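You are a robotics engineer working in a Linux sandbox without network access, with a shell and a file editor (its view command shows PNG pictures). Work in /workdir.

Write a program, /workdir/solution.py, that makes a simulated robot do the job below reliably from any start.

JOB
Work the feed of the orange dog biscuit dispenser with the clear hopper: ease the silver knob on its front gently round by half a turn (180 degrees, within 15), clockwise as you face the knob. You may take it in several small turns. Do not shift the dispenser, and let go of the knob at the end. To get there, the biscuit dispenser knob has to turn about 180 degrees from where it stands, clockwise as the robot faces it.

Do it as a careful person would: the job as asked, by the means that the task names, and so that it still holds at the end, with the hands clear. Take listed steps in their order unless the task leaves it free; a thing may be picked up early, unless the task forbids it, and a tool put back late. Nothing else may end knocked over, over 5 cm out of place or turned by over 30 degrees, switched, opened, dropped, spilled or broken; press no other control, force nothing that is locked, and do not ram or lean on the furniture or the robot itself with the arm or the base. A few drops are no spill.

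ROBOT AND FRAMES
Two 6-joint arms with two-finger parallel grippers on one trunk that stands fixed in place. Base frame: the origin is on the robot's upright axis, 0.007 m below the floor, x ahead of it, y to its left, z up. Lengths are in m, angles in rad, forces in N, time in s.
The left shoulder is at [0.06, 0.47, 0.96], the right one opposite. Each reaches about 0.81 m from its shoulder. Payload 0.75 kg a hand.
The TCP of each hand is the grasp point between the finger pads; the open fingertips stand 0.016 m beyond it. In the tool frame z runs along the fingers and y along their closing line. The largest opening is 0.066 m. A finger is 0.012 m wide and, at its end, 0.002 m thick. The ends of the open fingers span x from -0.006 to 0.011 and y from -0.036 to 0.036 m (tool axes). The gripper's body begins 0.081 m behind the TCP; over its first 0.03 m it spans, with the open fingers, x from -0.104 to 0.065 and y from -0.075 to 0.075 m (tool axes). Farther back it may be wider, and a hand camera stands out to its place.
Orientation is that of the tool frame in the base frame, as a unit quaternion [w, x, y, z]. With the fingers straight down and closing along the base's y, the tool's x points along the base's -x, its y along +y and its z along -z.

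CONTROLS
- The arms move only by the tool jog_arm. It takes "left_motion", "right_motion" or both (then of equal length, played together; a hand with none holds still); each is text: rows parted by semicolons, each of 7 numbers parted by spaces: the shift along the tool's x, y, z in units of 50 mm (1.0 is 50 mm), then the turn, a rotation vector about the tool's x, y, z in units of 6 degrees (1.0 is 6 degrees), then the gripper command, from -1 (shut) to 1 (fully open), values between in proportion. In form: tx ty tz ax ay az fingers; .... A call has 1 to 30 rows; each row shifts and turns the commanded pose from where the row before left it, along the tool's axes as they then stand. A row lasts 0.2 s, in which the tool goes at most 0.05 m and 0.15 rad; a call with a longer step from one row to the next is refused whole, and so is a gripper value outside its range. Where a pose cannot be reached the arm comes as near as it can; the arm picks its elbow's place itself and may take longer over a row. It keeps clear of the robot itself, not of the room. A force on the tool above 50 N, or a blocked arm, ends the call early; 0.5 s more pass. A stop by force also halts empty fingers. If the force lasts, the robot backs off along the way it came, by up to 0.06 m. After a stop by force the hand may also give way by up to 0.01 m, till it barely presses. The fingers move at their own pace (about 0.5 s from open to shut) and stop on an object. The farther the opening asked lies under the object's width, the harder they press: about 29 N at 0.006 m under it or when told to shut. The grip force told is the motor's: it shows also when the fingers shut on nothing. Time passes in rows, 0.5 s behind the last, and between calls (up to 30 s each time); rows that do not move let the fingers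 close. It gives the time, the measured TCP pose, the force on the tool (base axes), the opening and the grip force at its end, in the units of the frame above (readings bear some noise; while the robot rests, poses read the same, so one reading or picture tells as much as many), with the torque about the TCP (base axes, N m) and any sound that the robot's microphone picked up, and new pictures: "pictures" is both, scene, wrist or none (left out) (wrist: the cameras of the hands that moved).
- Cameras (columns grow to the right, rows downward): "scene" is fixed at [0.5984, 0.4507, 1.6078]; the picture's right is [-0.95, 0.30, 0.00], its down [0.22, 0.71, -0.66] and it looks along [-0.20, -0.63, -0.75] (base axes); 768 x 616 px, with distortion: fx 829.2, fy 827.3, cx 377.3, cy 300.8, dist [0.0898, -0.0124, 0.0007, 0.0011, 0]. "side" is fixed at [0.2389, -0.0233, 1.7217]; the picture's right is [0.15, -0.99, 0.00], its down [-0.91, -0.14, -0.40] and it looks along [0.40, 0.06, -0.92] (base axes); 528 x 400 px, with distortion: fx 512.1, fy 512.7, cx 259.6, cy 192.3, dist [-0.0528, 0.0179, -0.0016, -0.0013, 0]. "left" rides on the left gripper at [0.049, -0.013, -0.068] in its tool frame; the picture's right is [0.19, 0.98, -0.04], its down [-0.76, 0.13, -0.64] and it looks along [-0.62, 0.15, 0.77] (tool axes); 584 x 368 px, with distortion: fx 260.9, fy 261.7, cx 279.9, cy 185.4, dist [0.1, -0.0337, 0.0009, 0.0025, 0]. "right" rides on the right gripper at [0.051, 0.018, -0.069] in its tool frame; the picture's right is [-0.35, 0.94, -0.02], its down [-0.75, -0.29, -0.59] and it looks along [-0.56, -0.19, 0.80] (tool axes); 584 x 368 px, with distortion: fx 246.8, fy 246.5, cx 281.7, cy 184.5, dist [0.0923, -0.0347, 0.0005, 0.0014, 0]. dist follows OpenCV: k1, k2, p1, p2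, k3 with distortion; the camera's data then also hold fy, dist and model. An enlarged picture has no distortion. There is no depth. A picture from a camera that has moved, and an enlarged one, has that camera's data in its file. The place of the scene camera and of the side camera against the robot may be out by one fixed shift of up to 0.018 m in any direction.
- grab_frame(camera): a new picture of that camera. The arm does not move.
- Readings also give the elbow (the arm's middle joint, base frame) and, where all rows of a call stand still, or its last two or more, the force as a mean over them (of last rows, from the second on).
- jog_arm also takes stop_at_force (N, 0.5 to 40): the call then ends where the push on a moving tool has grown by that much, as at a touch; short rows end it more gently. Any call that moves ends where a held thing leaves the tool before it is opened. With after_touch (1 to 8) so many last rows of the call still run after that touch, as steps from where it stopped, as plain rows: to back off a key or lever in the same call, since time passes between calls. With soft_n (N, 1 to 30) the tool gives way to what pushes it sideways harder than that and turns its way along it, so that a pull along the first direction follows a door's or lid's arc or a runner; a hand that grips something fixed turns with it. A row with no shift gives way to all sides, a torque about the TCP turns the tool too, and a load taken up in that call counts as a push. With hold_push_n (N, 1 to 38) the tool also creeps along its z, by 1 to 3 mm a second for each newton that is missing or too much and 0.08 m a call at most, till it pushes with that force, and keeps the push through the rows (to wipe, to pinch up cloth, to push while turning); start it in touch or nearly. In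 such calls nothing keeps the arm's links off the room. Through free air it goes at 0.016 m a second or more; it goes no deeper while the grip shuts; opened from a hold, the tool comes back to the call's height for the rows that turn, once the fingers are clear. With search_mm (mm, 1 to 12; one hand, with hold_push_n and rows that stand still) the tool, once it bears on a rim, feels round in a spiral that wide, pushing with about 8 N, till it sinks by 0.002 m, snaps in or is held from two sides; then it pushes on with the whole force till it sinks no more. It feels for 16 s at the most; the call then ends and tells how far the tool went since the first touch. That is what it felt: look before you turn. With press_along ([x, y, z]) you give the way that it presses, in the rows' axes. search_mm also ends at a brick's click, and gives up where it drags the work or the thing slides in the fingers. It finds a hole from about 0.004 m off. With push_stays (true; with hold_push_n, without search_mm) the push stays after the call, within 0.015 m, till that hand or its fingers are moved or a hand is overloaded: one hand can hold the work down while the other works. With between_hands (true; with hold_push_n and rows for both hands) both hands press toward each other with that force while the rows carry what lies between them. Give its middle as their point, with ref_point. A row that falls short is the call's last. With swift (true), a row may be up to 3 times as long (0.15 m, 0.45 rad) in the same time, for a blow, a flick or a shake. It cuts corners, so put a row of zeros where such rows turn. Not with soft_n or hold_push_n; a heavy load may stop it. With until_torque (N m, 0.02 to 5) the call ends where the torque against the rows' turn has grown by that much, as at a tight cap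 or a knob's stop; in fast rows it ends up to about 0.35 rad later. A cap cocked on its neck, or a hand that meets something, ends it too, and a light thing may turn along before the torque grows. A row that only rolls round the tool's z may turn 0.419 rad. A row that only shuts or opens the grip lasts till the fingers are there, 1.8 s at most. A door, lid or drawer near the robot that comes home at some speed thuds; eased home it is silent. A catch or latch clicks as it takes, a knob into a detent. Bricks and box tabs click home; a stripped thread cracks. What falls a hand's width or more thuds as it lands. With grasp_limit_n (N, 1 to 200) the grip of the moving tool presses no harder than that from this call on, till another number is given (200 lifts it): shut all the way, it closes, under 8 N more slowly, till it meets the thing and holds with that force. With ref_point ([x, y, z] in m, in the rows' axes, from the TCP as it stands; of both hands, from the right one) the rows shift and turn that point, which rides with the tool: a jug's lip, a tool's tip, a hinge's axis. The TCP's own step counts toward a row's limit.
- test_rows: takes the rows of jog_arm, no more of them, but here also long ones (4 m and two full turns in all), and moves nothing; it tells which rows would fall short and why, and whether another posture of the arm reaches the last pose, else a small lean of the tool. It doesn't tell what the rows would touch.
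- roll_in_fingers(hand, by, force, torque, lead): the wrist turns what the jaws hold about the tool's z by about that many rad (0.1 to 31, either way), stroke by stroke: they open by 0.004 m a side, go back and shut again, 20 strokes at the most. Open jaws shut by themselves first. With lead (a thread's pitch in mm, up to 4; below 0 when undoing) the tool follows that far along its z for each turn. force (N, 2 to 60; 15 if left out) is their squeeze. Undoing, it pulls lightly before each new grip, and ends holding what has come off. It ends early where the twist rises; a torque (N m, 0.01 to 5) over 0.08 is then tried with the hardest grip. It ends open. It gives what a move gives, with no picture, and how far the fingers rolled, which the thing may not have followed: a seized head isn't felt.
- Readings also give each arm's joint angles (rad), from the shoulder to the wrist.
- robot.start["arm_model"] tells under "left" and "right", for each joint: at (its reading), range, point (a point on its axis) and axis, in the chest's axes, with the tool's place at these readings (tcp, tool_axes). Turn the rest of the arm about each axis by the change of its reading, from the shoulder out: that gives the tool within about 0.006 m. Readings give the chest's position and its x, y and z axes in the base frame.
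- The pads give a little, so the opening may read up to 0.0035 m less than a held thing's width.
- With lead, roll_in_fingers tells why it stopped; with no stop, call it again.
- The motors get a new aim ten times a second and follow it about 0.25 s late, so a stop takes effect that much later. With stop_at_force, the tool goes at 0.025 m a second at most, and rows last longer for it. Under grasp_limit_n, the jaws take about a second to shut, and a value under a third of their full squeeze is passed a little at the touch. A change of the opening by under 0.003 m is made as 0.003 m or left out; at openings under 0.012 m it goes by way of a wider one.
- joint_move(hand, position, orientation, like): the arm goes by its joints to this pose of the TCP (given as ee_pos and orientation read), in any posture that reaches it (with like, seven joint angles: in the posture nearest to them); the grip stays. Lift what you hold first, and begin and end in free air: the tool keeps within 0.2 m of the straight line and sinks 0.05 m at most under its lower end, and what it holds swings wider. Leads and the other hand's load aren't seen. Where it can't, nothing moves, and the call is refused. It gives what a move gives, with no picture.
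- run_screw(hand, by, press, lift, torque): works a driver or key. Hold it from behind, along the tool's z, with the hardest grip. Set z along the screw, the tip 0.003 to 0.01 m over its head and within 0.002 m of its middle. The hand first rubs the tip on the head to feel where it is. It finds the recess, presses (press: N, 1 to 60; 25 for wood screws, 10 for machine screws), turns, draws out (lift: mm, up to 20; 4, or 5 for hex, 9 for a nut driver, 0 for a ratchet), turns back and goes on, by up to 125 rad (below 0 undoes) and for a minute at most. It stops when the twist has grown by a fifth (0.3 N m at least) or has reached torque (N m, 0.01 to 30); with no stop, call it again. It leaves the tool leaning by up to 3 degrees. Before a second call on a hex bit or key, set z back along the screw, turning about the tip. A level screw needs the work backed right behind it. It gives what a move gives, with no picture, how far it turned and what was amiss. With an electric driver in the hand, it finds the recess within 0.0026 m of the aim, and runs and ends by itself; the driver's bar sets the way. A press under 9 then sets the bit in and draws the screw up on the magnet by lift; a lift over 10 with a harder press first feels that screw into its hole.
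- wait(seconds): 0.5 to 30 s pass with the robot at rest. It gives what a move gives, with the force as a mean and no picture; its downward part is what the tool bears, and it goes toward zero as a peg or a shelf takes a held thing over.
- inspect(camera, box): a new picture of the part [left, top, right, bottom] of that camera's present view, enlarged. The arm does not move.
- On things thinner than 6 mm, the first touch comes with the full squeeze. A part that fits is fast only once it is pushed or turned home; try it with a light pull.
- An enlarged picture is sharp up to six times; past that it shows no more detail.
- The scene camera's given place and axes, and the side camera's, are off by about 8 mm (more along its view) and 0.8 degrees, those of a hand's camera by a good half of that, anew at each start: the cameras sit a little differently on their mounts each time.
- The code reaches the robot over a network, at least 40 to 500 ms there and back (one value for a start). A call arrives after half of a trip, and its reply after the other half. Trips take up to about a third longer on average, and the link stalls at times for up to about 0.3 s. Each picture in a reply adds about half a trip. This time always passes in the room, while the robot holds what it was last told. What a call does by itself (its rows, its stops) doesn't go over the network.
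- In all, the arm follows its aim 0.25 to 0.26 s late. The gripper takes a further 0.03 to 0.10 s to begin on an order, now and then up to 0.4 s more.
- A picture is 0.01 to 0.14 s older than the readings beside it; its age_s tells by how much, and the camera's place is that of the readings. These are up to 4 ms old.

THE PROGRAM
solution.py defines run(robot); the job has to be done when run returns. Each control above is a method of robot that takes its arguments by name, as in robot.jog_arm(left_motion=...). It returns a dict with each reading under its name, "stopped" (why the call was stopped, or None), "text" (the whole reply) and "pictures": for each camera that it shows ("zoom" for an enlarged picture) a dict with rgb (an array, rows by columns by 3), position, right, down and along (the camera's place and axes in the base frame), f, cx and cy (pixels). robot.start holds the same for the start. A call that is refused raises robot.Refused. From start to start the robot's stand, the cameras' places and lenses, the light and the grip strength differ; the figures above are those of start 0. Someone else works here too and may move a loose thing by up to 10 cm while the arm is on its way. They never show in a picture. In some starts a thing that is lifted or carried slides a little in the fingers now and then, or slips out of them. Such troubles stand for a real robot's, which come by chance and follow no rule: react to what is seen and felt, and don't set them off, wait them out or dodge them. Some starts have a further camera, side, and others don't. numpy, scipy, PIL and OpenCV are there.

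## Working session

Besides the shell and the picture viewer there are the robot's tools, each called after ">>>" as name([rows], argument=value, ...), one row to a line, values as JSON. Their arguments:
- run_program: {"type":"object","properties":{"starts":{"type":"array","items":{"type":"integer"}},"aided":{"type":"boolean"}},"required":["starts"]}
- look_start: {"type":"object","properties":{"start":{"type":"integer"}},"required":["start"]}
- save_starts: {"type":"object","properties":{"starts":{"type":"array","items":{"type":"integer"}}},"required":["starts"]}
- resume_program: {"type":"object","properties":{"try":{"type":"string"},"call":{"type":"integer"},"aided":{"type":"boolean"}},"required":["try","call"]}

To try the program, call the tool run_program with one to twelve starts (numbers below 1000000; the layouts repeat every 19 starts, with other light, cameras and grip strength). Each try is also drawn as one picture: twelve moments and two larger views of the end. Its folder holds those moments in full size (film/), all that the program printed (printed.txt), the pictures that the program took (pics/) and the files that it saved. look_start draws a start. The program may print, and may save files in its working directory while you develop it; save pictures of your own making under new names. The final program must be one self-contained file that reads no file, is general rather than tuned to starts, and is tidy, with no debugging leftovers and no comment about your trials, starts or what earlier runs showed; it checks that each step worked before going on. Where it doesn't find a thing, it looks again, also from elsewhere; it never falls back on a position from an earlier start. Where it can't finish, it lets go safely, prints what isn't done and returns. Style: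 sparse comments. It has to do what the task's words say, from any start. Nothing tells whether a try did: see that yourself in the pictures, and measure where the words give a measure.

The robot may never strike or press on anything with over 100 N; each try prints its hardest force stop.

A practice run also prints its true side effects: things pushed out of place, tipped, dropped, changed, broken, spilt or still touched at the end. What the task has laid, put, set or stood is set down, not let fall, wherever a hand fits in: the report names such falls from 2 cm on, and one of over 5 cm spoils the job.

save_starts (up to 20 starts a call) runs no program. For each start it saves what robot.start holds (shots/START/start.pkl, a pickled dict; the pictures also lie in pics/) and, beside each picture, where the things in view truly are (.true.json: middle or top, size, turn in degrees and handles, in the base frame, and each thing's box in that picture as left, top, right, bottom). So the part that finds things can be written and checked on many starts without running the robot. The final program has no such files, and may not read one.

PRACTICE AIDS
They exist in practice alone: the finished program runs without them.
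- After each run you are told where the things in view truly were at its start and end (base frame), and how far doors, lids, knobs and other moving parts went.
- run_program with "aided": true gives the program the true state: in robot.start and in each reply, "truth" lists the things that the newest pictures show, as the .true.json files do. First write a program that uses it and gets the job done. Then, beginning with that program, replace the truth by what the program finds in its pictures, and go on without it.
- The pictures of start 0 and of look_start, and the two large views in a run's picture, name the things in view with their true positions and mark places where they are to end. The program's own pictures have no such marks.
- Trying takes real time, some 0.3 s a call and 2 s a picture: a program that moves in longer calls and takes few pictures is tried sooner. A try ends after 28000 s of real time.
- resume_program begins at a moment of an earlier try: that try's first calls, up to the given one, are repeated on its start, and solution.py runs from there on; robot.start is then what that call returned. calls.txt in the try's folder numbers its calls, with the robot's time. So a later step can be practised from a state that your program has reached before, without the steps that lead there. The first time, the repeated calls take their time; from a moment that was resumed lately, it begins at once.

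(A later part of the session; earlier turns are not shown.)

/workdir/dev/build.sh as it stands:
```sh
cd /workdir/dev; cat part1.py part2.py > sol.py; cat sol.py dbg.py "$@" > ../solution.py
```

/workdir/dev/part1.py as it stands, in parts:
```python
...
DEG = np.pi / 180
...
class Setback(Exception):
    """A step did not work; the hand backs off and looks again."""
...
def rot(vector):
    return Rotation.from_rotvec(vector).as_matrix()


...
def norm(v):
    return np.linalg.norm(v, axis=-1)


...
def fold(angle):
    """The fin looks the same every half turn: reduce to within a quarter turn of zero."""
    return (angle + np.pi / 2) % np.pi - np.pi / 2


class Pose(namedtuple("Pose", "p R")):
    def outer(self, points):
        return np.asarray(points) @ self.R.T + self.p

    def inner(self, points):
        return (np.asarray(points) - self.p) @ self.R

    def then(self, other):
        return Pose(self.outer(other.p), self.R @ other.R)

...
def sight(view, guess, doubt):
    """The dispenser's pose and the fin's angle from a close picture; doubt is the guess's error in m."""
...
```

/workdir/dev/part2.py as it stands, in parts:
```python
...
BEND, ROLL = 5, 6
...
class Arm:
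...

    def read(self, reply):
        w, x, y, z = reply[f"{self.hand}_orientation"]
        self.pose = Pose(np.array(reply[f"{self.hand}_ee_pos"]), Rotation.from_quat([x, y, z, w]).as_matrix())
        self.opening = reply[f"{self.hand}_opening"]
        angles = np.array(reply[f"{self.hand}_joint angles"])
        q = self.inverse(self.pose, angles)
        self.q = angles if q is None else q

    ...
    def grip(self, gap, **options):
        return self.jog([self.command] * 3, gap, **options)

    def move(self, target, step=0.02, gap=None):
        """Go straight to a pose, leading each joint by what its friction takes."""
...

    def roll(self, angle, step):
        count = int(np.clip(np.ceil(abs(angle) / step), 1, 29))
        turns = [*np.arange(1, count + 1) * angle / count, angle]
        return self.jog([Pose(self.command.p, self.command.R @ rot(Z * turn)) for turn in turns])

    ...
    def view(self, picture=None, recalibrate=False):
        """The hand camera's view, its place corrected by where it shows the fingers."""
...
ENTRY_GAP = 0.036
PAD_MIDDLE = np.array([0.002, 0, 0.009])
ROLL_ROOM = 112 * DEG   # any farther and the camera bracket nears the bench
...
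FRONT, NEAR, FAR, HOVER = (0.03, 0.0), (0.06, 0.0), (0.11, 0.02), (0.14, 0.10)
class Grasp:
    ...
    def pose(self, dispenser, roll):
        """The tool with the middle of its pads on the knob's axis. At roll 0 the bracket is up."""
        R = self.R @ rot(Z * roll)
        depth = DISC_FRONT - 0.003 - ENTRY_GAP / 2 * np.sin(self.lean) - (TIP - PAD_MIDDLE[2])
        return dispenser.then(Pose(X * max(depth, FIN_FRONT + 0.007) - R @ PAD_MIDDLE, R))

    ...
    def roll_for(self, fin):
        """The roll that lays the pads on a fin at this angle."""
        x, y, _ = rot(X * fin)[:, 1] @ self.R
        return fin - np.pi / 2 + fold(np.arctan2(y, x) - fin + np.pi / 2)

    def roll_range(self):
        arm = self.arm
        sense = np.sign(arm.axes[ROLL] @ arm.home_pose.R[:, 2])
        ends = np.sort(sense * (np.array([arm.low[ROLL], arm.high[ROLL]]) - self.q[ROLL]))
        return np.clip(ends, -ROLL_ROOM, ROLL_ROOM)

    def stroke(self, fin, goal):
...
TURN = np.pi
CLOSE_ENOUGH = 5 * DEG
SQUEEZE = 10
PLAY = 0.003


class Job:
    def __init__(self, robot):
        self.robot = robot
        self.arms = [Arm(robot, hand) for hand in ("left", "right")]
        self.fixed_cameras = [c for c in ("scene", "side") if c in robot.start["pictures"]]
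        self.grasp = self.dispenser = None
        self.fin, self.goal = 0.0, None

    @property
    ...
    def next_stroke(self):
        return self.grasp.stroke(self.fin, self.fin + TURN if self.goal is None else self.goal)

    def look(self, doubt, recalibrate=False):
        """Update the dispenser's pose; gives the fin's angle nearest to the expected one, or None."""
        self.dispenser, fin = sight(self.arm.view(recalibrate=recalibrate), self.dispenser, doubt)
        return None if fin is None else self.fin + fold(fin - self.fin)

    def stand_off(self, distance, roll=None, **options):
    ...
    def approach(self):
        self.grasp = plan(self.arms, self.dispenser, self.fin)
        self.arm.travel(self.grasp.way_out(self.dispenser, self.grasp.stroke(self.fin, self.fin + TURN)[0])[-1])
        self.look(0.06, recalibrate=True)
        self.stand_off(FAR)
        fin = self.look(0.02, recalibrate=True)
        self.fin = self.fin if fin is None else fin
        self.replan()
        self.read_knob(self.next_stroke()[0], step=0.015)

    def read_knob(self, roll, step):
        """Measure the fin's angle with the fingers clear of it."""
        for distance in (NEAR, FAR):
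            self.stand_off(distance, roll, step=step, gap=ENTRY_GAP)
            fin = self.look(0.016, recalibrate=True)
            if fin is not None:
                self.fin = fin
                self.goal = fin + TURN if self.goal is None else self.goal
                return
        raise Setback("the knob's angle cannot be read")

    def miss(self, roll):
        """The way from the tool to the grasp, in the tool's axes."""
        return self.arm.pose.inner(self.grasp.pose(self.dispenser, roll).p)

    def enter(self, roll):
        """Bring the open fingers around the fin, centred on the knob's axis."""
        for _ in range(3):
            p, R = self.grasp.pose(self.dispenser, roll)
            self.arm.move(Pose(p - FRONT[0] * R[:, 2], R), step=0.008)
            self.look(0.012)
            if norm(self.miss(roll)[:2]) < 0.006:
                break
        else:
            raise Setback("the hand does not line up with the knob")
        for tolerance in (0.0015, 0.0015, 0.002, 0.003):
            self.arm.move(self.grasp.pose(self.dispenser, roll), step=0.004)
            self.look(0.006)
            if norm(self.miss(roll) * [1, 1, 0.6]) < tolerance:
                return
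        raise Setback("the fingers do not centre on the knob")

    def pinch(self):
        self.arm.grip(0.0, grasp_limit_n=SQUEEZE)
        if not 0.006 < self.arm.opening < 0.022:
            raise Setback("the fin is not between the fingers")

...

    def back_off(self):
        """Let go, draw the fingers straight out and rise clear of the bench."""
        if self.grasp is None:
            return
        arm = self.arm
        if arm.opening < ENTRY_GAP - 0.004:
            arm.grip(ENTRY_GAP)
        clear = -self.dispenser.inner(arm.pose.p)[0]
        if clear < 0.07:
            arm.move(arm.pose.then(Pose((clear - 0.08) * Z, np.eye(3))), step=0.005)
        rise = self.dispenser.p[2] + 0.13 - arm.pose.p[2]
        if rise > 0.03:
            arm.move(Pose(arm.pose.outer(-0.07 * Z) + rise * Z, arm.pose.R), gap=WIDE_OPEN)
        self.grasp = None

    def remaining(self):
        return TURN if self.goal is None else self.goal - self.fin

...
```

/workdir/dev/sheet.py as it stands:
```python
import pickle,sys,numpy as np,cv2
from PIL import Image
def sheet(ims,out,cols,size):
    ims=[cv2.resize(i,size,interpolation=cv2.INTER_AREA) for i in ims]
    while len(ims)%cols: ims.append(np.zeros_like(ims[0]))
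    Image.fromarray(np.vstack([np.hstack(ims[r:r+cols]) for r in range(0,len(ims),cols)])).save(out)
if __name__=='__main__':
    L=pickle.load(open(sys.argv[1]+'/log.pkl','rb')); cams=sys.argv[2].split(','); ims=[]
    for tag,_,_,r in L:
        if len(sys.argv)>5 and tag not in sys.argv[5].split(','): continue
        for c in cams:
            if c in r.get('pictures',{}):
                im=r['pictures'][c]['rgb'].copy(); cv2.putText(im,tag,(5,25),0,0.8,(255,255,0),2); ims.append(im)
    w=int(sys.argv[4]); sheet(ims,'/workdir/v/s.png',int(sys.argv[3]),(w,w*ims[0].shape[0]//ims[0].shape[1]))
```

>>> run_program(starts=[8], aided=true)

```text
start 8: the program ran to its end; ended at 641 s after 390 calls; force stops 0; side effects: none; picture: runs/009_start8/film.png
truly, at the start (base frame, m): biscuit dispenser knob middle [0.645, 0.099, 0.974], turned to 0.0 degrees (shut 0.0, open 360.0); sown seed pot middle [0.491, -0.095, 0.909], turned 94.0 degrees; sown seed pot middle [0.564, -0.205, 0.909], turned 91.0 degrees; bottle capper bell middle [0.681, 0.318, 1.137], slid to 0.0 (shut 0.0, open 0.02); biscuit dispenser middle [0.666, 0.096, 1.037], turned -99.0 degrees; sown seed pot middle [0.58, -0.318, 0.909], turned 94.0 degrees
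truly, at the end (base frame, m): biscuit dispenser knob middle [0.646, 0.098, 0.974], turned to 165.2 degrees (shut 0.0, open 360.0); biscuit dispenser middle [0.666, 0.095, 1.037], turned -99.0 degrees; bottle capper bell middle [0.681, 0.318, 1.137], slid to 0.0 (shut 0.0, open 0.02); sown seed pot middle [0.491, -0.095, 0.909], turned 94.0 degrees; bottle capper lever middle [0.633, 0.313, 1.368], turned to -0.0 degrees (shut 0.0, open 50.0); sown seed pot middle [0.564, -0.205, 0.909], turned 91.0 degrees; cider bottle middle [0.665, 0.473, 0.974], turned -41.0 degrees; heated propagator switch middle [0.687, -0.214, 0.908], turned to -12.0 degrees (shut -12.0, open 12.0)
truly, parts that move: biscuit dispenser knob turns from 0 (shut) to 360 (open) degrees: 0 at the start, 0 to 165.2 on the way, 165.2 at the end; bottle capper bell slides from 0 (shut) to 20 (open) mm: 0 at the start, 0 to 0 on the way, 0 at the end; bottle capper lever turns from 0 (shut) to 50 (open) degrees: -0 at the start, -0 to -0 on the way, -0 at the end; heated propagator switch turns from -12 (shut) to 12 (open) degrees: -12 at the start, -12 to -12 on the way, -12 at the end; heated propagator lid turns from 0 (shut) to 62 (open) degrees: -0 at the start, -0 to -0 on the way, -0 at the end
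Starting over: the knob does not follow the fingers.
Starting over: the knob does not follow the fingers.
Starting over: the knob does not follow the fingers.
Starting over: the knob does not follow the fingers.
Starting over: the knob does not follow the fingers.
Not done: the knob is turned about 167 of 180 degrees; the knob does not follow the fingers.
```

```bash
cd /workdir && sed -n 18,72p runs/009_start8/dbg.txt | cut -c1-170; python3 dev/sheet.py runs/009_start8 left 3 500 14,18,20,22,24,29
```

```text
move err [-0.2  0.3 -0.7] [ 0.2  0.1 -0. ] [[-1, 3], [-42, -4], [-18, 0], [4, 6], [-6, 3]]
sight#12 [651.3  97.7 974.5] d [-0.1  0.7  0.1] rot [-2.6  0.5 -8.6] fin 0.0 pad [-46.1  -0.8   5.4]
  #13 jog_arm left t=22.6 F [-15.4  11.9   2.6] o 0.0359 0.0   (0.0, [0.653, 0.098, 0.974])
move err [-0.6 -0.9 -0.4] [-0.2  0.   0.2] [[-4, 3], [-42, -6], [-16, 0], [4, 1], [-6, 7]]
sight#14 [650.   97.3 974.8] d [-1.2 -0.4  0.4] rot [-1.1 -0.9 -9. ] fin -1.0 pad [-16.2  -0.5  -0.4]
  #15 jog_arm left t=25.6 F [-9.8  6.4  4.2] o 0.0129 8.6   (-0.0, [0.653, 0.098, 0.974])
  #16 jog_arm left t=26.9 F [-12.3   9.2   2.3] o 0.0159 0.2   (-0.0, [0.653, 0.098, 0.974])
  #17 jog_arm left t=30.2 F [-9.4  8.2  3.6] o 0.0174 5.9   (26.7, [0.653, 0.098, 0.974])
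sight#18 [651.7  97.7 974. ] d [ 1.6  0.4 -0.8] rot [-2.3  0.  -8.6] fin 30.5 pad [-16.1  -0.3   0.5]
  #19 jog_arm left t=33.9 F [-5.8 -0.1  4.4] o 0.0174 5.6   (65.1, [0.653, 0.097, 0.975])
sight#20 [652.4  97.3 973.9] d [ 0.7 -0.4 -0.1] rot [-2.5  0.4 -8.1] fin 68.0 pad [-18.4  -0.9  -1.1]
  #21 jog_arm left t=37.7 F [-11.6   8.4   2.4] o 0.0178 6.7   (108.0, [0.653, 0.097, 0.974])
sight#22 [652.3  97.2 973.8] d [-0.1 -0.1 -0.1] rot [-2.4 -0.1 -8.1] fin -69.0 pad [-18.2   0.3  -1.6]
  #23 jog_arm left t=41.4 F [-4.5 -0.8  2.3] o 0.0178 6.5   (159.4, [0.653, 0.097, 0.974])
sight#24 [650.8  98.3 974.3] d [-1.5  1.1  0.5] rot [-4.9 -1.2 -7.2] fin -18.0 pad [-16.3   1.   -0.5]
  #25 jog_arm left t=43.2 F [-6.8  4.6  3.3] o 0.0178 10.4   (160.5, [0.653, 0.097, 0.974])
  #26 jog_arm left t=44.7 F [-9.   5.6  2.5] o 0.0359 0.1   (160.5, [0.653, 0.097, 0.974])
  #27 jog_arm left t=47.0 F [ 15.3 -13.4  -5.1] o 0.0359 0.0   (160.5, [0.653, 0.097, 0.974])
move err [-0.7  0.1 -5.3] [0.3 0.3 0. ] [[-4, 2], [-48, -6], [-16, -5], [9, 1], [-3, 7]]
  #28 jog_arm left t=48.9 F [ 14.  -12.9  -4.9] o 0.0359 0.0   (160.5, [0.653, 0.097, 0.974])
move err [ 0.2 -0.   1.6] [-0.1  0.1 -0.1] [[-4, 3], [-45, -6], [-16, -3], [3, 1], [-8, 7]]
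calib [ 0.8 -5.2 -5.6] [-0.2  0.1 -0.3]
sight#29 [650.7  97.9 973.4] d [-0.1 -0.4 -0.9] rot [-2.6  0.5 -7.6] fin -19.0 pad [-75.2   0.4  14.6]
  #30 jog_arm left t=51.4 F [-13.4  11.9   2.5] o 0.0359 0.0   (160.5, [0.653, 0.097, 0.974])
move err [ 0.3 -0.1  0.3] [ 0.2 -0.1  0.1] [[-4, 3], [-45, -7], [-14, -3], [3, 0], [-8, 10]]
sight#31 [651.8  97.5 973.5] d [ 1.1 -0.4  0.1] rot [-2.5  0.7 -7.9] fin -19.0 pad [-46.8  -0.1   7.3]
  #32 jog_arm left t=54.5 F [-15.3  11.2   2.8] o 0.0359 0.0   (160.5, [0.653, 0.097, 0.974])
move err [-0.6  0.3 -0.1] [-0.   0.1 -0. ] [[-4, 3], [-45, -5], [-18, -3], [3, 0], [-8, 8]]
sight#33 [651.9  97.7 974. ] d [0.1 0.1 0.5] rot [-2.3  0.4 -8.1] fin -20.0 pad [-17.6   0.   -0.5]
  #34 jog_arm left t=57.4 F [-13.2  10.9   2.5] o 0.0129 10.4   (160.5, [0.653, 0.097, 0.974])
  #35 jog_arm left t=58.9 F [-7.8  4.7  2.6] o 0.0159 0.1   (160.5, [0.653, 0.097, 0.974])
  #36 jog_arm left t=61.3 F [-10.2   7.6   4.3] o 0.0181 5.8   (160.7, [0.653, 0.097, 0.974])
sight#37 [650.6  98.3 974.3] d [-1.3  0.6  0.3] rot [-4.5 -0.8 -7.3] fin -16.0 pad [-14.7   0.5  -0.6]
  #38 jog_arm left t=63.0 F [-6.6  3.8  3.3] o 0.0178 10.1   (160.7, [0.653, 0.097, 0.974])
  #39 jog_arm left t=64.5 F [-6.   3.5  2.4] o 0.0359 0.2   (160.7, [0.653, 0.097, 0.974])
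  #40 jog_arm left t=66.8 F [ 16.2 -13.9  -5.4] o 0.0359 0.1   (160.7, [0.653, 0.097, 0.974])
move err [-0.  -0.4 -2.4] [-0.1  0.   0.4] [[-4, 0], [-52, -5], [-18, 0], [1, 0], [0, 8]]
  #41 jog_arm left t=68.7 F [ 14.5 -13.5  -4.8] o 0.0359 0.1   (160.7, [0.653, 0.097, 0.974])
move err [-0.5  0.2  1.3] [-0.5  0.3  0.1] [[-4, 0], [-47, -5], [-18, 0], [-8, 0], [-4, 8]]
calib [ 0.9 -5.2 -5.4] [-0.1  0.  -0.3]
sight#42 [650.6  98.1 973.8] d [-0.  -0.2 -0.5] rot [-2.5  0.7 -7.5] fin -18.5 pad [-76.    0.6  14.1]
  #43 jog_arm left t=71.2 F [-12.6  11.3   0.8] o 0.0359 0.1   (160.7, [0.653, 0.097, 0.974])
move err [-0.1 -0.8 -0.6] [ 0.4 -0.1 -0.2] [[-5, 0], [-47, -7], [-17, 0], [-8, 3], [-4, 9]]
sight#44 [651.7  97.5 973.8] d [ 1.1 -0.6  0. ] rot [-2.6  0.7 -7.9] fin -19.0 pad [-47.1  -0.7   6.7]
  #45 jog_arm left t=74.3 F [-13.7  10.9   3. ] o 0.0359 0.0   (160.7, [0.653, 0.097, 0.974])
move err [0.3 0.2 0.3] [ 0.2  0.3 -0.1] [[-4, 0], [-47, -5], [-15, 0], [-8, -10], [-4, 3]]
sight#46 [651.9  97.8 974.1] d [0.2 0.2 0.3] rot [-2.3  0.4 -8. ] fin -19.5 pad [-16.8  -0.   -0. ]
  #47 jog_arm left t=77.3 F [-14.7  11.    2.9] o 0.0129 11.0   (160.8, [0.653, 0.097, 0.974])
  #48 jog_arm left t=78.5 F [-12.7  11.2   2.8] o 0.0159 0.0   (160.8, [0.653, 0.097, 0.974])
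  #49 jog_arm left t=81.0 F [-10.6   8.9   1.7] o 0.0178 6.5   (160.8, [0.653, 0.097, 0.974])
sight#50 [650.2  98.8 974.5] d [-1.7  1.1  0.4] rot [-4.7 -0.9 -7.1] fin -14.5 pad [-14.1  -0.9  -0.4]
  #51 jog_arm left t=82.7 F [-8.7  8.6  1.9] o 0.0178 8.6   (160.9, [0.653, 0.097, 0.974])
  #52 jog_arm left t=84.2 F [-8.4  7.9  2.5] o 0.0359 0.2   (161.0, [0.653, 0.097, 0.974])
  #53 jog_arm left t=86.5 F [ 15.6 -11.8  -5.4] o 0.0359 0.0   (161.0, [0.653, 0.097, 0.974])
move err [-0.6 -0.4 -0.9] [0.1 0.3 0. ] [[-4, -1], [-47, -5], [-15, 1], [-18, -10], [-4, 3]]
```

View /workdir/v/s.png

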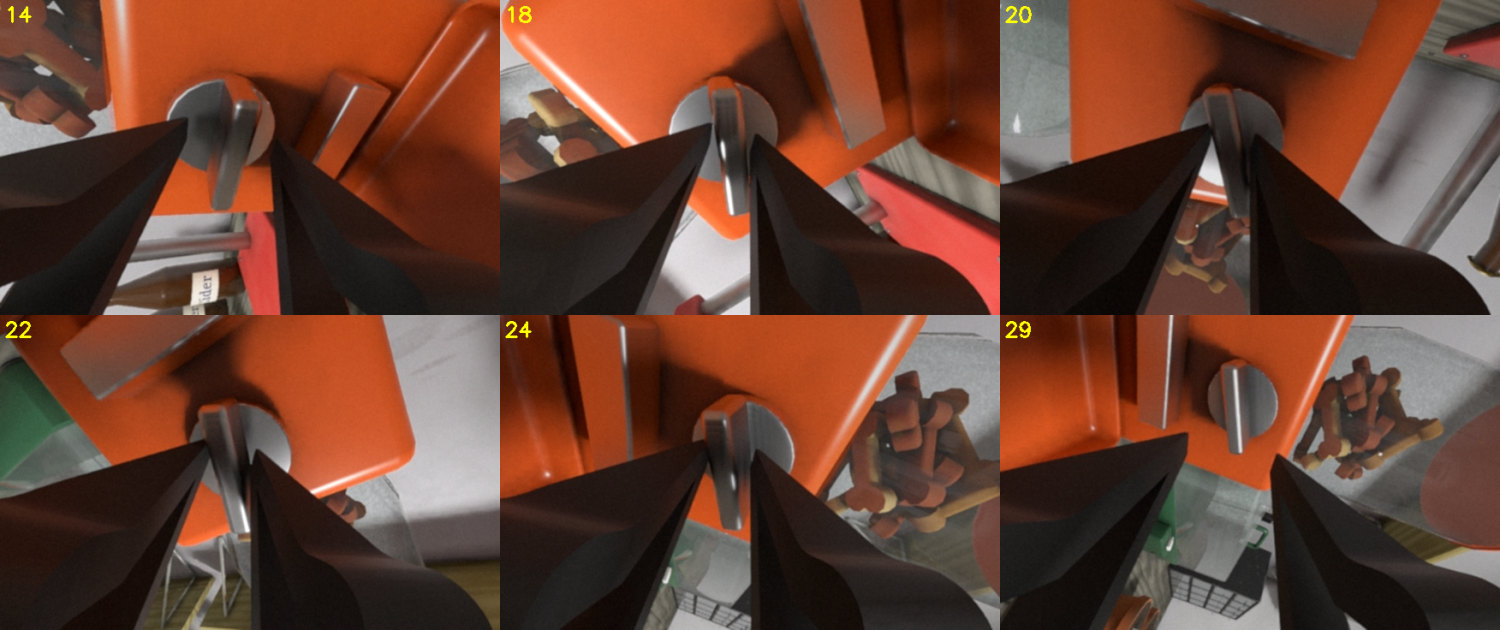

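```bash
cd /workdir/dev && export OMP_NUM_THREADS=1 && python3 - <<'E'
s=open('part2.py').read()
a=s.index("    def pinch(self):"); b=s.index("    def back_off(self):")
s=s[:a]+'''    def check_hold(self):
        if not 0.006 < self.arm.opening < 0.024:
            raise Setback("the fin is not between the fingers")

    def turn(self):
        """One stroke: take the fin, roll until it is seen at the goal, let go and measure again."""
        arm, roll = self.arm, self.next_stroke()[0]
        self.enter(roll)
        arm.grip(0.0, grasp_limit_n=self.squeeze)
        self.check_hold()
        low, high = np.clip(roll + arm.roll_room(arm.q), -ROLL_ROOM, ROLL_ROOM)
        for _ in range(8):
            step = np.clip(self.remaining(), max(low - roll, -STEP), min(high - roll, STEP))
            if step * np.sign(self.remaining()) < 2 * DEG:
                break
            if not arm.roll(step, 4 * DEG):
                raise Setback("the turn was held up")
            self.check_hold()
            roll, expected = roll + step, self.fin + step
            self.fin = expected
            self.look(0.006)
            if abs(self.fin - expected) > 10 * DEG and self.squeeze < FIRM:
                self.squeeze += 6
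                arm.grip(0.0, grasp_limit_n=self.squeeze)
        arm.grip(ENTRY_GAP)
        arm.move(arm.pose.then(Pose(-FRONT[0] * Z, np.eye(3))), step=0.005)
        self.read_knob(roll, step=0.01)

'''+s[b:]
s=s.replace("""SQUEEZE = 10
PLAY = 0.003
""","""STEP = 45 * DEG
GENTLE, FIRM = 11, 29
""")
s=s.replace("""        self.fin, self.goal = 0.0, None
""","""        self.fin, self.goal, self.squeeze = 0.0, None, GENTLE
""")
s=s.replace('''        """Update the dispenser's pose; gives the fin's angle nearest to the expected one, or None."""
        self.dispenser, fin = sight(self.arm.view(recalibrate=recalibrate), self.dispenser, doubt)
        return None if fin is None else self.fin + fold(fin - self.fin)
''','''        """Update the dispenser's pose and the fin's angle. Tells whether the fin could be read."""
        self.dispenser, fin = sight(self.arm.view(recalibrate=recalibrate), self.dispenser, doubt)
        if fin is not None:
            self.fin += fold(fin - self.fin)
        return fin is not None
''')
s=s.replace("""        fin = self.look(0.02, recalibrate=True)
        self.fin = self.fin if fin is None else fin
""","""        self.look(0.02, recalibrate=True)
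""")
s=s.replace("""            fin = self.look(0.016, recalibrate=True)
            if fin is not None:
                self.fin = fin
                self.goal = fin + TURN if self.goal is None else self.goal
""","""            if self.look(0.016, recalibrate=True):
                self.goal = self.fin + TURN if self.goal is None else self.goal
""")
s=s.replace("""        arm = self.arm
        sense = np.sign(arm.axes[ROLL] @ arm.home_pose.R[:, 2])
        ends = np.sort(sense * (np.array([arm.low[ROLL], arm.high[ROLL]]) - self.q[ROLL]))
        return np.clip(ends, -ROLL_ROOM, ROLL_ROOM)
""","""        return np.clip(self.arm.roll_room(self.q), -ROLL_ROOM, ROLL_ROOM)
""")
s=s.replace("""    def read(self, reply):
""",'''    def roll_room(self, q):
        """How far the tool can roll either way from the posture q."""
        sense = np.sign(self.axes[ROLL] @ self.home_pose.R[:, 2])
        return np.sort(sense * (np.array([self.low[ROLL], self.high[ROLL]]) - q[ROLL]))

    def read(self, reply):
''')
s=s.replace("PAD_MIDDLE = np.array([0.002, 0, 0.009])","PAD_MIDDLE = np.array([0, 0, 0.009])")
open('part2.py','w').write(s)
E
sh build.sh
cat > rep.py <<'E'
import sys,re,glob,os
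for d in sys.argv[1:]:
    t=open(d+'/dbg.txt').read().split('\n'); print('==',d)
    for l in t:
        if l.startswith(('plan','locate')): print(l)
        elif l.startswith('sight'):
            m=re.match(r'(sight#\d+) (\[.*?\]) d (\[.*?\]) rot (\[.*?\]) fin (\S+) pad (\[.*?\])',l); print(re.sub(' +',' ',' '.join([m[1],m[2],m[4],'fin',m[5],'pad',m[6],'|',last])))
        elif l.startswith('  #'):
            last=l[l.index(' o '):]
            if re.search('reach|sound|left the|force|block',l): print(l[:260])
E
```

```text
(no output)
```

>>> run_program(starts=[8,9,16,6], aided=true)

```text
start 8: the program ran to its end; ended at 52 s after 28 calls; force stops 0; side effects: none; picture: runs/010_start8/film.png
truly, at the start (base frame, m): biscuit dispenser knob middle [0.645, 0.099, 0.974], turned to 0.0 degrees (shut 0.0, open 360.0); sown seed pot middle [0.491, -0.095, 0.909], turned 94.0 degrees; sown seed pot middle [0.564, -0.205, 0.909], turned 91.0 degrees; bottle capper bell middle [0.681, 0.318, 1.137], slid to 0.0 (shut 0.0, open 0.02); biscuit dispenser middle [0.666, 0.096, 1.037], turned -99.0 degrees; sown seed pot middle [0.58, -0.318, 0.909], turned 94.0 degrees
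truly, at the end (base frame, m): biscuit dispenser knob middle [0.646, 0.099, 0.974], turned to 178.5 degrees (shut 0.0, open 360.0); biscuit dispenser middle [0.666, 0.095, 1.037], turned -99.0 degrees; bottle capper bell middle [0.681, 0.318, 1.137], slid to 0.0 (shut 0.0, open 0.02); sown seed pot middle [0.491, -0.095, 0.909], turned 94.0 degrees; bottle capper lever middle [0.633, 0.313, 1.368], turned to -0.0 degrees (shut 0.0, open 50.0); sown seed pot middle [0.564, -0.205, 0.909], turned 91.0 degrees; cider bottle middle [0.665, 0.473, 0.974], turned -41.0 degrees; heated propagator switch middle [0.687, -0.214, 0.908], turned to -12.0 degrees (shut -12.0, open 12.0); sown seed pot middle [0.58, -0.318, 0.909], turned 94.0 degrees
truly, parts that move: biscuit dispenser knob turns from 0 (shut) to 360 (open) degrees: 0 at the start, 0 to 178.5 on the way, 178.5 at the end; bottle capper bell slides from 0 (shut) to 20 (open) mm: 0 at the start, 0 to 0 on the way, 0 at the end; bottle capper lever turns from 0 (shut) to 50 (open) degrees: -0 at the start, -0 to -0 on the way, -0 at the end; heated propagator switch turns from -12 (shut) to 12 (open) degrees: -12 at the start, -12 to -12 on the way, -12 at the end; heated propagator lid turns from 0 (shut) to 62 (open) degrees: -0 at the start, -0 to -0 on the way, -0 at the end
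Done: the knob is turned 179 degrees clockwise and released.

start 9: the program ran to its end; ended at 66 s after 36 calls; force stops 0; side effects: none; picture: runs/010_start9/film.png
truly, at the start (base frame, m): biscuit dispenser knob middle [0.71, -0.044, 0.973], turned to -0.0 degrees (shut 0.0, open 360.0); sown seed pot middle [0.537, -0.288, 0.908], turned 99.0 degrees
truly, at the end (base frame, m): biscuit dispenser knob middle [0.71, -0.043, 0.973], turned to 177.5 degrees (shut 0.0, open 360.0); biscuit dispenser middle [0.731, -0.045, 1.036], turned -96.0 degrees; bottle capper bell middle [0.766, 0.175, 1.136], slid to 0.0 (shut 0.0, open 0.02); sown seed pot middle [0.537, -0.288, 0.908], turned 99.0 degrees; sown seed pot middle [0.621, -0.364, 0.908], turned 110.0 degrees; heated propagator switch middle [0.732, -0.356, 0.907], turned to -12.0 degrees (shut -12.0, open 12.0); heated propagator lid middle [0.867, -0.352, 0.995], turned to -0.0 degrees (shut 0.0, open 62.0)
truly, parts that move: biscuit dispenser knob turns from 0 (shut) to 360 (open) degrees: -0 at the start, -0 to 177.5 on the way, 177.5 at the end; heated propagator switch turns from -12 (shut) to 12 (open) degrees: -12 at the start, -12 to -12 on the way, -12 at the end; bottle capper bell slides from 0 (shut) to 20 (open) mm: 0 at the start, 0 to 0 on the way, 0 at the end; heated propagator lid turns from 0 (shut) to 62 (open) degrees: -0 at the start, -0 to -0 on the way, -0 at the end; bottle capper lever turns from 0 (shut) to 50 (open) degrees: -0 at the start, -0 to -0 on the way, -0 at the end
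Done: the knob is turned 178 degrees clockwise and released.

start 16: the program ran to its end; ended at 85 s after 55 calls; force stops 0; side effects: none; picture: runs/010_start16/film.png
truly, at the start (base frame, m): biscuit dispenser knob middle [0.727, 0.037, 0.977], turned to -0.0 degrees (shut 0.0, open 360.0); sown seed pot middle [0.563, -0.211, 0.912], turned 42.0 degrees; sown seed pot middle [0.599, -0.092, 0.912], turned 82.0 degrees
truly, at the end (base frame, m): biscuit dispenser knob middle [0.727, 0.037, 0.977], turned to 181.9 degrees (shut 0.0, open 360.0); biscuit dispenser middle [0.748, 0.035, 1.039], turned -95.0 degrees; sown seed pot middle [0.599, -0.092, 0.912], turned 82.0 degrees; bottle capper lever middle [0.733, 0.264, 1.371], turned to -0.0 degrees (shut 0.0, open 50.0); sown seed pot middle [0.563, -0.211, 0.912], turned 42.0 degrees; cider bottle middle [0.79, 0.386, 0.977], turned -74.0 degrees; heated propagator switch middle [0.756, -0.265, 0.911], turned to -12.0 degrees (shut -12.0, open 12.0)
truly, parts that move: biscuit dispenser knob turns from 0 (shut) to 360 (open) degrees: -0 at the start, -0 to 181.9 on the way, 181.9 at the end; bottle capper lever turns from 0 (shut) to 50 (open) degrees: -0 at the start, -0 to -0 on the way, -0 at the end; heated propagator switch turns from -12 (shut) to 12 (open) degrees: -12 at the start, -12 to -12 on the way, -12 at the end; bottle capper bell slides from 0 (shut) to 20 (open) mm: 0 at the start, 0 to 0 on the way, 0 at the end; heated propagator lid turns from 0 (shut) to 62 (open) degrees: -0 at the start, -0 to -0 on the way, -0 at the end
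Starting over: the fingers do not centre on the knob.
Done: the knob is turned 181 degrees clockwise and released.

start 6: the program ran to its end; ended at 54 s after 35 calls; force stops 0; side effects: none; picture: runs/010_start6/film.png
truly, at the start (base frame, m): biscuit dispenser knob middle [0.646, 0.044, 0.966], turned to 0.0 degrees (shut 0.0, open 360.0); sown seed pot middle [0.486, -0.131, 0.901], turned 127.0 degrees; sown seed pot middle [0.5, -0.236, 0.901], turned 55.0 degrees; sown seed pot middle [0.49, -0.382, 0.901], turned 70.0 degrees; biscuit dispenser middle [0.662, 0.058, 1.029], turned -50.0 degrees; bottle capper bell middle [0.681, 0.277, 1.129], slid to 0.0 (shut 0.0, open 0.02)
truly, at the end (base frame, m): biscuit dispenser knob middle [0.646, 0.045, 0.966], turned to 180.3 degrees (shut 0.0, open 360.0); biscuit dispenser middle [0.663, 0.059, 1.029], turned -50.0 degrees; sown seed pot middle [0.486, -0.131, 0.901], turned 127.0 degrees; sown seed pot middle [0.5, -0.236, 0.901], turned 55.0 degrees; bottle capper bell middle [0.681, 0.277, 1.129], slid to 0.0 (shut 0.0, open 0.02); heated propagator switch middle [0.675, -0.255, 0.9], turned to -12.0 degrees (shut -12.0, open 12.0); heated propagator lid middle [0.809, -0.244, 0.988], turned to -0.0 degrees (shut 0.0, open 62.0); bottle capper lever middle [0.633, 0.273, 1.36], turned to -0.0 degrees (shut 0.0, open 50.0); sown seed pot middle [0.49, -0.382, 0.901], turned 70.0 degrees; heated propagator middle [0.795, -0.245, 0.876], turned -85.0 degrees
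truly, parts that move: biscuit dispenser knob turns from 0 (shut) to 360 (open) degrees: 0 at the start, 0 to 180.3 on the way, 180.3 at the end; bottle capper bell slides from 0 (shut) to 20 (open) mm: 0 at the start, 0 to 0 on the way, 0 at the end; heated propagator switch turns from -12 (shut) to 12 (open) degrees: -12 at the start, -12 to -12 on the way, -12 at the end; heated propagator lid turns from 0 (shut) to 62 (open) degrees: -0 at the start, -0 to -0 on the way, -0 at the end; bottle capper lever turns from 0 (shut) to 50 (open) degrees: -0 at the start, -0 to -0 on the way, -0 at the end
Done: the knob is turned 182 degrees clockwise and released.
```

```bash
cd /workdir && python3 dev/rep.py runs/010_start16 runs/010_start9 runs/010_start6; grep "move err" runs/010_start16/dbg.txt | head -12
```

```text
== runs/010_start16
locate (array([726.1,  37.5, 979.1]), np.float64(-4.5))
plan left -16 14 [0.66, 1.0, 0.0, 0.71, -1.22, 0.31, 1.31] [-95.4 112. ]
sight#6 [734. 43.7 970.7] [-0.3 2.2 -4.5] fin 0.0 pad [-162.7 31.5 123.9] | o 0.0661 0.1 (-0.0, [0.734, 0.036, 0.977])
sight#8 [733.8 47.4 971.8] [-0.6 1.7 -4.4] fin 0.0 pad [-122.7 23.6 44.6] | o 0.0661 0.1 (-0.0, [0.734, 0.036, 0.977])
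plan left -14 12 [0.65, 1.03, 0.0, 0.69, -1.27, 0.33, 1.38] [-91.5 112. ]
sight#10 [735. 48.1 971.6] [-0.6 1.9 -4.4] fin 0.5 pad [-76.1 14.6 11.9] | o 0.036 0.1 (-0.0, [0.734, 0.036, 0.977])
sight#12 [735. 46.7 974.2] [-0.9 2.1 -4.5] fin 0.5 pad [-46. 8.6 2.9] | o 0.036 0.1 (-0.0, [0.734, 0.036, 0.977])
sight#14 [735.6 45.2 976.7] [-1.5 2.1 -5.2] fin 1.5 pad [-19.1 0.8 -4.8] | o 0.036 0.0 (-0.0, [0.734, 0.036, 0.977])
sight#16 [735.3 45.4 977.4] [-1.1 1.4 -5.2] fin 1.0 pad [-16.8 0.8 0.8] | o 0.036 0.2 (-0.0, [0.734, 0.036, 0.977])
sight#18 [735.9 45.4 977.1] [-1.4 1.8 -5.2] fin 1.5 pad [-19.1 -1.5 -5.6] | o 0.036 0.1 (-0.0, [0.734, 0.036, 0.977])
sight#20 [735.5 45.5 977.5] [-1.4 1.8 -5.2] fin 1.0 pad [-18.3 -0.1 -3.5] | o 0.036 0.1 (-0.0, [0.734, 0.036, 0.977])
locate (array([726.1,  37.5, 978.6]), np.float64(-4.5))
plan left -16 14 [0.66, 1.0, 0.0, 0.71, -1.22, 0.31, 1.31] [-95.2 112. ]
sight#27 [733.3 44.1 969.6] [-0.4 2.7 -4.3] fin 0.0 pad [-163.6 30.6 123.6] | o 0.0661 0.0 (-0.0, [0.734, 0.036, 0.977])
sight#29 [734.7 47.7 971.2] [-0.7 2.3 -4.2] fin 0.0 pad [-124.4 26.6 45.7] | o 0.0661 0.1 (-0.0, [0.734, 0.036, 0.977])
plan left -14 12 [0.65, 1.03, 0.0, 0.67, -1.21, 0.34, 1.32] [-94.5 112. ]
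sight#31 [734.7 48.1 972.3] [-0.6 1.5 -4.5] fin 0.0 pad [-74.5 12.6 11.1] | o 0.036 0.0 (-0.0, [0.734, 0.036, 0.977])
sight#33 [734.9 46.8 974.2] [-0.9 1.9 -4.5] fin 0.5 pad [-47.4 8.1 3.6] | o 0.036 0.1 (-0.0, [0.734, 0.036, 0.977])
sight#35 [735.6 45.3 976.6] [-1.4 2. -5. ] fin 1.5 pad [-19.6 4.4 -5. ] | o 0.036 0.1 (-0.0, [0.734, 0.036, 0.977])
sight#37 [735.5 45.1 977.1] [-1. 1.2 -5.1] fin 1.5 pad [-17.8 -0.7 -0.6] | o 0.036 0.1 (-0.0, [0.734, 0.036, 0.977])
sight#40 [736. 45.1 977.3] [-0.9 0.7 -4.7] fin 42.0 pad [-16.9 -0.4 0.1] | o 0.0101 12.6 (39.7, [0.734, 0.036, 0.977])
sight#42 [736.1 45.3 977.4] [-0.8 0.1 -4.5] fin 84.5 pad [-16.8 -0.1 -0.3] | o 0.0133 12.8 (82.5, [0.734, 0.036, 0.977])
sight#44 [736.2 44.7 977.4] [-1.4 0.4 -4.7] fin -48.5 pad [-16.3 1. 0.1] | o 0.0145 12.3 (131.0, [0.734, 0.036, 0.977])
sight#46 [736. 45.1 977.1] [-1.4 0.2 -5.1] fin -6.0 pad [-16.1 0.6 0.1] | o 0.0136 9.5 (173.3, [0.734, 0.036, 0.977])
sight#48 [735.5 45.5 977.5] [-2.5 -1.2 -4.9] fin -3.0 pad [-16.4 -0.3 0.4] | o 0.0136 9.6 (178.8, [0.735, 0.036, 0.977])
sight#50 [735.4 45.3 977.5] [-3.4 -1.7 -4.9] fin -0.5 pad [-16.2 -0.6 0.8] | o 0.013 9.0 (181.9, [0.735, 0.036, 0.977])
sight#54 [736. 49.9 972.3] [-0.5 1.7 -3.8] fin 1.5 pad [-77.2 9.9 15.4] | o 0.036 0.0 (181.9, [0.735, 0.036, 0.977])
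== runs/010_start9
locate (array([722. , -52.3, 982.3]), np.float64(-6.4))
plan right 22 10 [0.68, 0.97, 0.0, 0.81, 1.52, -0.4, -1.41] [-89.7 112. ]
sight#6 [721.1 -69. 976.9] [ 0.8 0. -8.7] fin 0.5 pad [-123.3 -96.7 115.6] | o 0.0659 0.1 (-0.0, [0.717, -0.044, 0.973])
sight#8 [718.3 -69.9 978.6] [ 0.8 -0.3 -9.1] fin 0.0 pad [-108.6 -57.9 35.7] | o 0.0659 0.1 (-0.0, [0.717, -0.044, 0.973])
plan right 16 10 [0.71, 0.99, 0.0, 0.79, 1.55, -0.58, -1.4] [-90. 112.]
sight#10 [714.9 -68.3 974. ] [ 0.9 0.1 -9.8] fin -0.5 pad [-70.5 -19.6 13.2] | o 0.0359 0.1 (-0.0, [0.717, -0.044, 0.973])
sight#12 [714.3 -66.4 972.6] [ 1. -0.1 -9.4] fin 0.0 pad [-46.4 -9.5 6.3] | o 0.0359 0.1 (-0.0, [0.717, -0.044, 0.973])
sight#14 [714. -64.3 971.7] [ 2.7 -1.9 -9.6] fin -2.0 pad [-16.2 -0.9 0.9] | o 0.0359 0.1 (-0.0, [0.717, -0.044, 0.973])
sight#16 [714.1 -64.7 972.1] [ 2.7 -2. -9.6] fin 1.0 pad [-19. -0.7 -3.6] | o 0.0359 0.0 (-0.0, [0.717, -0.044, 0.973])
sight#18 [714.2 -64.8 972.3] [ 1.8 -1.1 -9.6] fin 0.5 pad [-20.1 -0.1 -5.6] | o 0.0359 0.1 (-0.0, [0.717, -0.044, 0.973])
sight#20 [714. -64.6 972.1] [ 2.4 -1.8 -9.5] fin 1.0 pad [-18.4 -0.1 -0.1] | o 0.0359 0.1 (-0.0, [0.717, -0.044, 0.973])
sight#23 [715.1 -64.1 972.1] [ 0.5 0.5 -9.5] fin 47.5 pad [-18.8 -0.8 0.6] | o 0.0135 13.4 (46.9, [0.717, -0.044, 0.973])
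sight#25 [715.4 -64.2 971.7] [ 0.5 1.5 -9.7] fin -87.5 pad [-18.9 -0.8 1. ] | o 0.0132 11.3 (91.4, [0.717, -0.044, 0.973])
sight#27 [714.3 -64.1 971.2] [-1.4 0.1 -8.7] fin -47.0 pad [-17.1 -1.4 1.7] | o 0.0111 8.9 (134.8, [0.717, -0.044, 0.973])
sight#29 [715.1 -63.5 971.6] [ 0.5 1.9 -8.8] fin -4.0 pad [-17.2 -2.8 -0.1] | o 0.0127 12.3 (174.4, [0.717, -0.044, 0.973])
sight#31 [715.4 -64. 971.2] [ 0.5 2. -8.8] fin 0.0 pad [-17.6 -2.4 0. ] | o 0.0127 12.8 (177.5, [0.717, -0.044, 0.973])
sight#35 [714.6 -66.2 972.4] [-0. 0.7 -9.3] fin -3.0 pad [-75.2 -16. 11.1] | o 0.0359 0.0 (177.5, [0.717, -0.044, 0.973])
== runs/010_start6
locate (array([654.8,  47. , 973.3]), np.float64(40.0))
plan right -12 10 [0.8, 0.97, 0.0, 0.84, 1.39, -0.31, -1.35] [-93.2 112. ]
sight#6 [645.4 68.3 966.8] [-1.8 1.4 42.5] fin 0.0 pad [-166.1 -0.8 116.1] | o 0.066 0.0 (0.0, [0.652, 0.049, 0.966])
sight#8 [641.6 65.1 965.5] [-0.3 0.1 41.7] fin -0.5 pad [-118.5 20.7 43.7] | o 0.066 0.0 (0.0, [0.652, 0.049, 0.966])
plan right -12 10 [0.82, 0.99, 0.0, 0.82, 1.38, -0.31, -1.34] [-93.5 112. ]
sight#10 [642.6 64.2 964.6] [-0.5 0.4 42.3] fin 0.0 pad [-74.6 15.3 11.7] | o 0.0359 0.0 (0.0, [0.652, 0.049, 0.966])
sight#12 [644. 63.5 965. ] [ 1.9 -1.5 42.5] fin -2.0 pad [-46. 7.9 6.8] | o 0.0359 0.0 (0.0, [0.652, 0.049, 0.966])
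sight#14 [645.6 63.9 964.9] [ 1.1 -1.9 42.9] fin -1.5 pad [-19.3 0.1 -1.3] | o 0.0359 0.0 (0.0, [0.652, 0.049, 0.966])
sight#16 [645.8 63.7 964.6] [ 0.9 -1.8 42.9] fin -1.5 pad [-17. 0.5 0.7] | o 0.0359 0.1 (0.0, [0.652, 0.049, 0.966])
sight#19 [644.8 63. 964.4] [-0.9 -1.1 44.8] fin 51.5 pad [-14.8 0.7 0.2] | o 0.0101 15.5 (43.6, [0.652, 0.049, 0.966])
sight#21 [645.1 64.3 964.4] [-2.1 -1.9 43.4] fin -86.5 pad [-15.5 0.5 0.7] | o 0.012 10.1 (89.7, [0.652, 0.05, 0.966])
sight#23 [644. 65.2 964.4] [-1.7 -0.3 42.8] fin -33.5 pad [-15. 0.1 -0.2] | o 0.0125 12.6 (133.8, [0.652, 0.05, 0.966])
sight#25 [643.3 65.2 965.3] [-3.1 -2.3 42.5] fin -10.5 pad [-14.3 0.2 -0.4] | o 0.0117 9.3 (166.6, [0.652, 0.05, 0.966])
sight#28 [645.7 65.2 964.8] [-1. 1.1 41.7] fin -3.0 pad [-16.2 1.5 -0.2] | o 0.0112 15.1 (177.4, [0.652, 0.05, 0.966])
sight#30 [646.4 65.4 965. ] [-0.6 0.6 41.2] fin -1.5 pad [-16.9 1.7 0. ] | o 0.0112 14.7 (180.3, [0.652, 0.05, 0.966])
sight#34 [646. 68. 964.2] [-0.9 0.4 42. ] fin 1.5 pad [-77.2 11.1 12.5] | o 0.0361 0.0 (180.3, [0.652, 0.05, 0.966])
move err [-1.6 -2.4 -1.5] [ 30.2 -11.8  -9.7] [[-5, 3], [-42, -5], [-21, 1], [13, 8], [-4, 3]]
move err [ 0.3  0.9 -0.4] [ 33.5 -11.2  -8.4] [[-4, 3], [-42, -4], [-21, 1], [13, -4], [-4, 4]]
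move err [ 0.7  0.  -0.7] [20.  -6.9 -5.3] [[-2, 3], [-42, -6], [-19, 1], [13, -2], [1, 4]]
move err [-0.4 -0.5 -2.2] [0.3 0.1 0.1] [[-4, 3], [-42, -11], [-16, 1], [13, -2], [1, -2]]
move err [1.2 0.9 1.2] [ 0.  -0.1  0.4] [[-4, 3], [-47, -11], [-2, 1], [13, -12], [-9, -2]]
move err [-0.7 -1.5 -5.7] [-0.6  0.9  0.1] [[-4, 1], [-56, -11], [-2, 6], [-9, -12], [-10, -2]]
move err [-0.5 -0.  -3.1] [-0.   0.3 -0.2] [[-4, 1], [-55, -11], [-12, 6], [-9, -6], [-10, -2]]
move err [-1.   0.1  0.1] [ 30.4 -11.1  -8.1] [[-4, 2], [-50, -11], [-12, -2], [1, -6], [-10, 3]]
move err [0.9 1.4 5.4] [-0.1 -0.6  0.1] [[-4, 4], [-47, -11], [-12, 4], [1, 0], [-10, 3]]
move err [-1.2  0.5  0.3] [ 28.4 -10.7  -9.3] [[-2, 4], [-47, -5], [-18, 4], [-9, 0], [0, 3]]
move err [ 0.2 -1.1 -1.2] [ 30.5 -10.2  -8.2] [[-1, 4], [-47, -8], [-13, 4], [-9, -5], [0, 8]]
move err [-0.4 -0.4 -0.3] [22.1 -7.2 -5.5] [[-3, 4], [-47, -8], [-11, 4], [-9, -17], [0, 8]]
```

View /workdir/runs/010_start16/film.png

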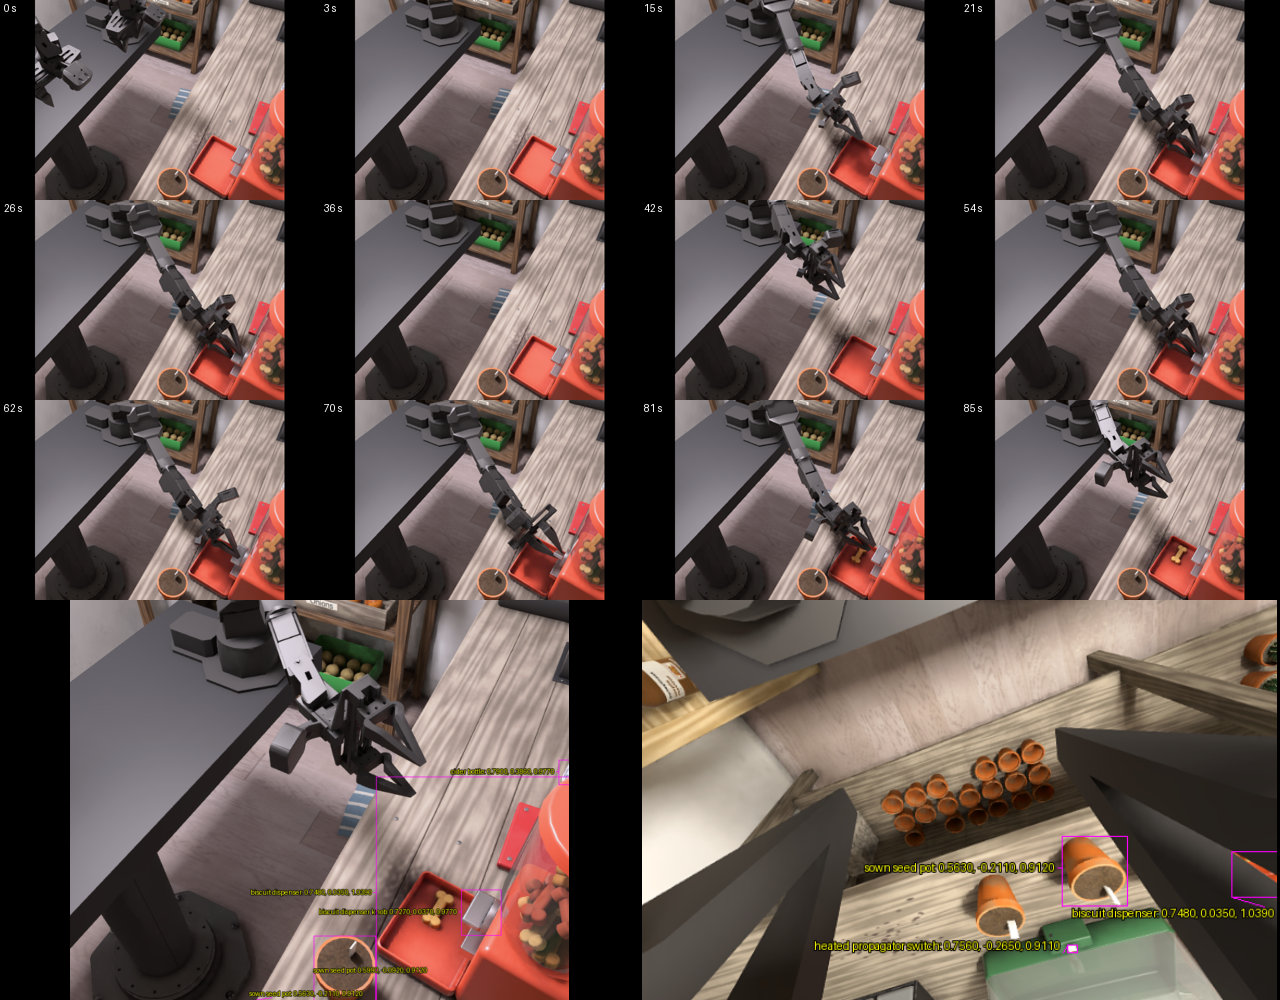

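```bash
cd /workdir/dev && export OMP_NUM_THREADS=1 && python3 - <<'E'
s=open('part2.py').read()
s=s.replace('''    def roll(self, angle, step):
''','''    def aim(self, shift):
        """Shift the fingers sideways by the wrist alone, which sticks less than shoulder and elbow."""
        R = rot(np.cross(Z, shift) / self.hand_length)
        self.move(self.pose.then(Pose(self.hand_length * (R[:, 2] - Z), R)))

    def roll(self, angle, step):
''')
a=s.index("        for tolerance in (0.0015"); b=s.index("    def check_hold")
s=s[:a]+'''        for tolerance in np.linspace(0.001, 0.0025, 7):
            miss = self.miss(roll)
            if abs(miss[2]) > 0.003:
                self.arm.move(self.grasp.pose(self.dispenser, roll), step=0.004)
            elif norm(miss[:2]) > tolerance:
                self.arm.aim(miss)
            else:
                return
            self.look(0.006)
        raise Setback("the fingers do not centre on the knob")

'''+s[b:]
s=s.replace('''        """The way from the tool to the grasp, in the tool's axes."""
        return self.arm.pose.inner(self.grasp.pose(self.dispenser, roll).p)
''','''        """The way from the pads to their place on the fin, in the tool's axes."""
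        return self.arm.pose.inner(self.grasp.pose(self.dispenser, roll).outer(PAD_MIDDLE)) - PAD_MIDDLE
''')
s=s.replace('''            roll, expected = roll + step, self.fin + step
            self.fin = expected
            self.look(0.006)
            if abs(self.fin - expected) > 10 * DEG and self.squeeze < FIRM:
''','''            roll, self.fin = roll + step, self.fin + step
            self.look(0.006)
            lag = fold(roll - self.grasp.roll_for(self.fin)) * np.sign(step)
            if lag > 14 * DEG and self.squeeze < FIRM:
''')
open('part2.py','w').write(s)
E
sh build.sh
```

```text
(no output)
```

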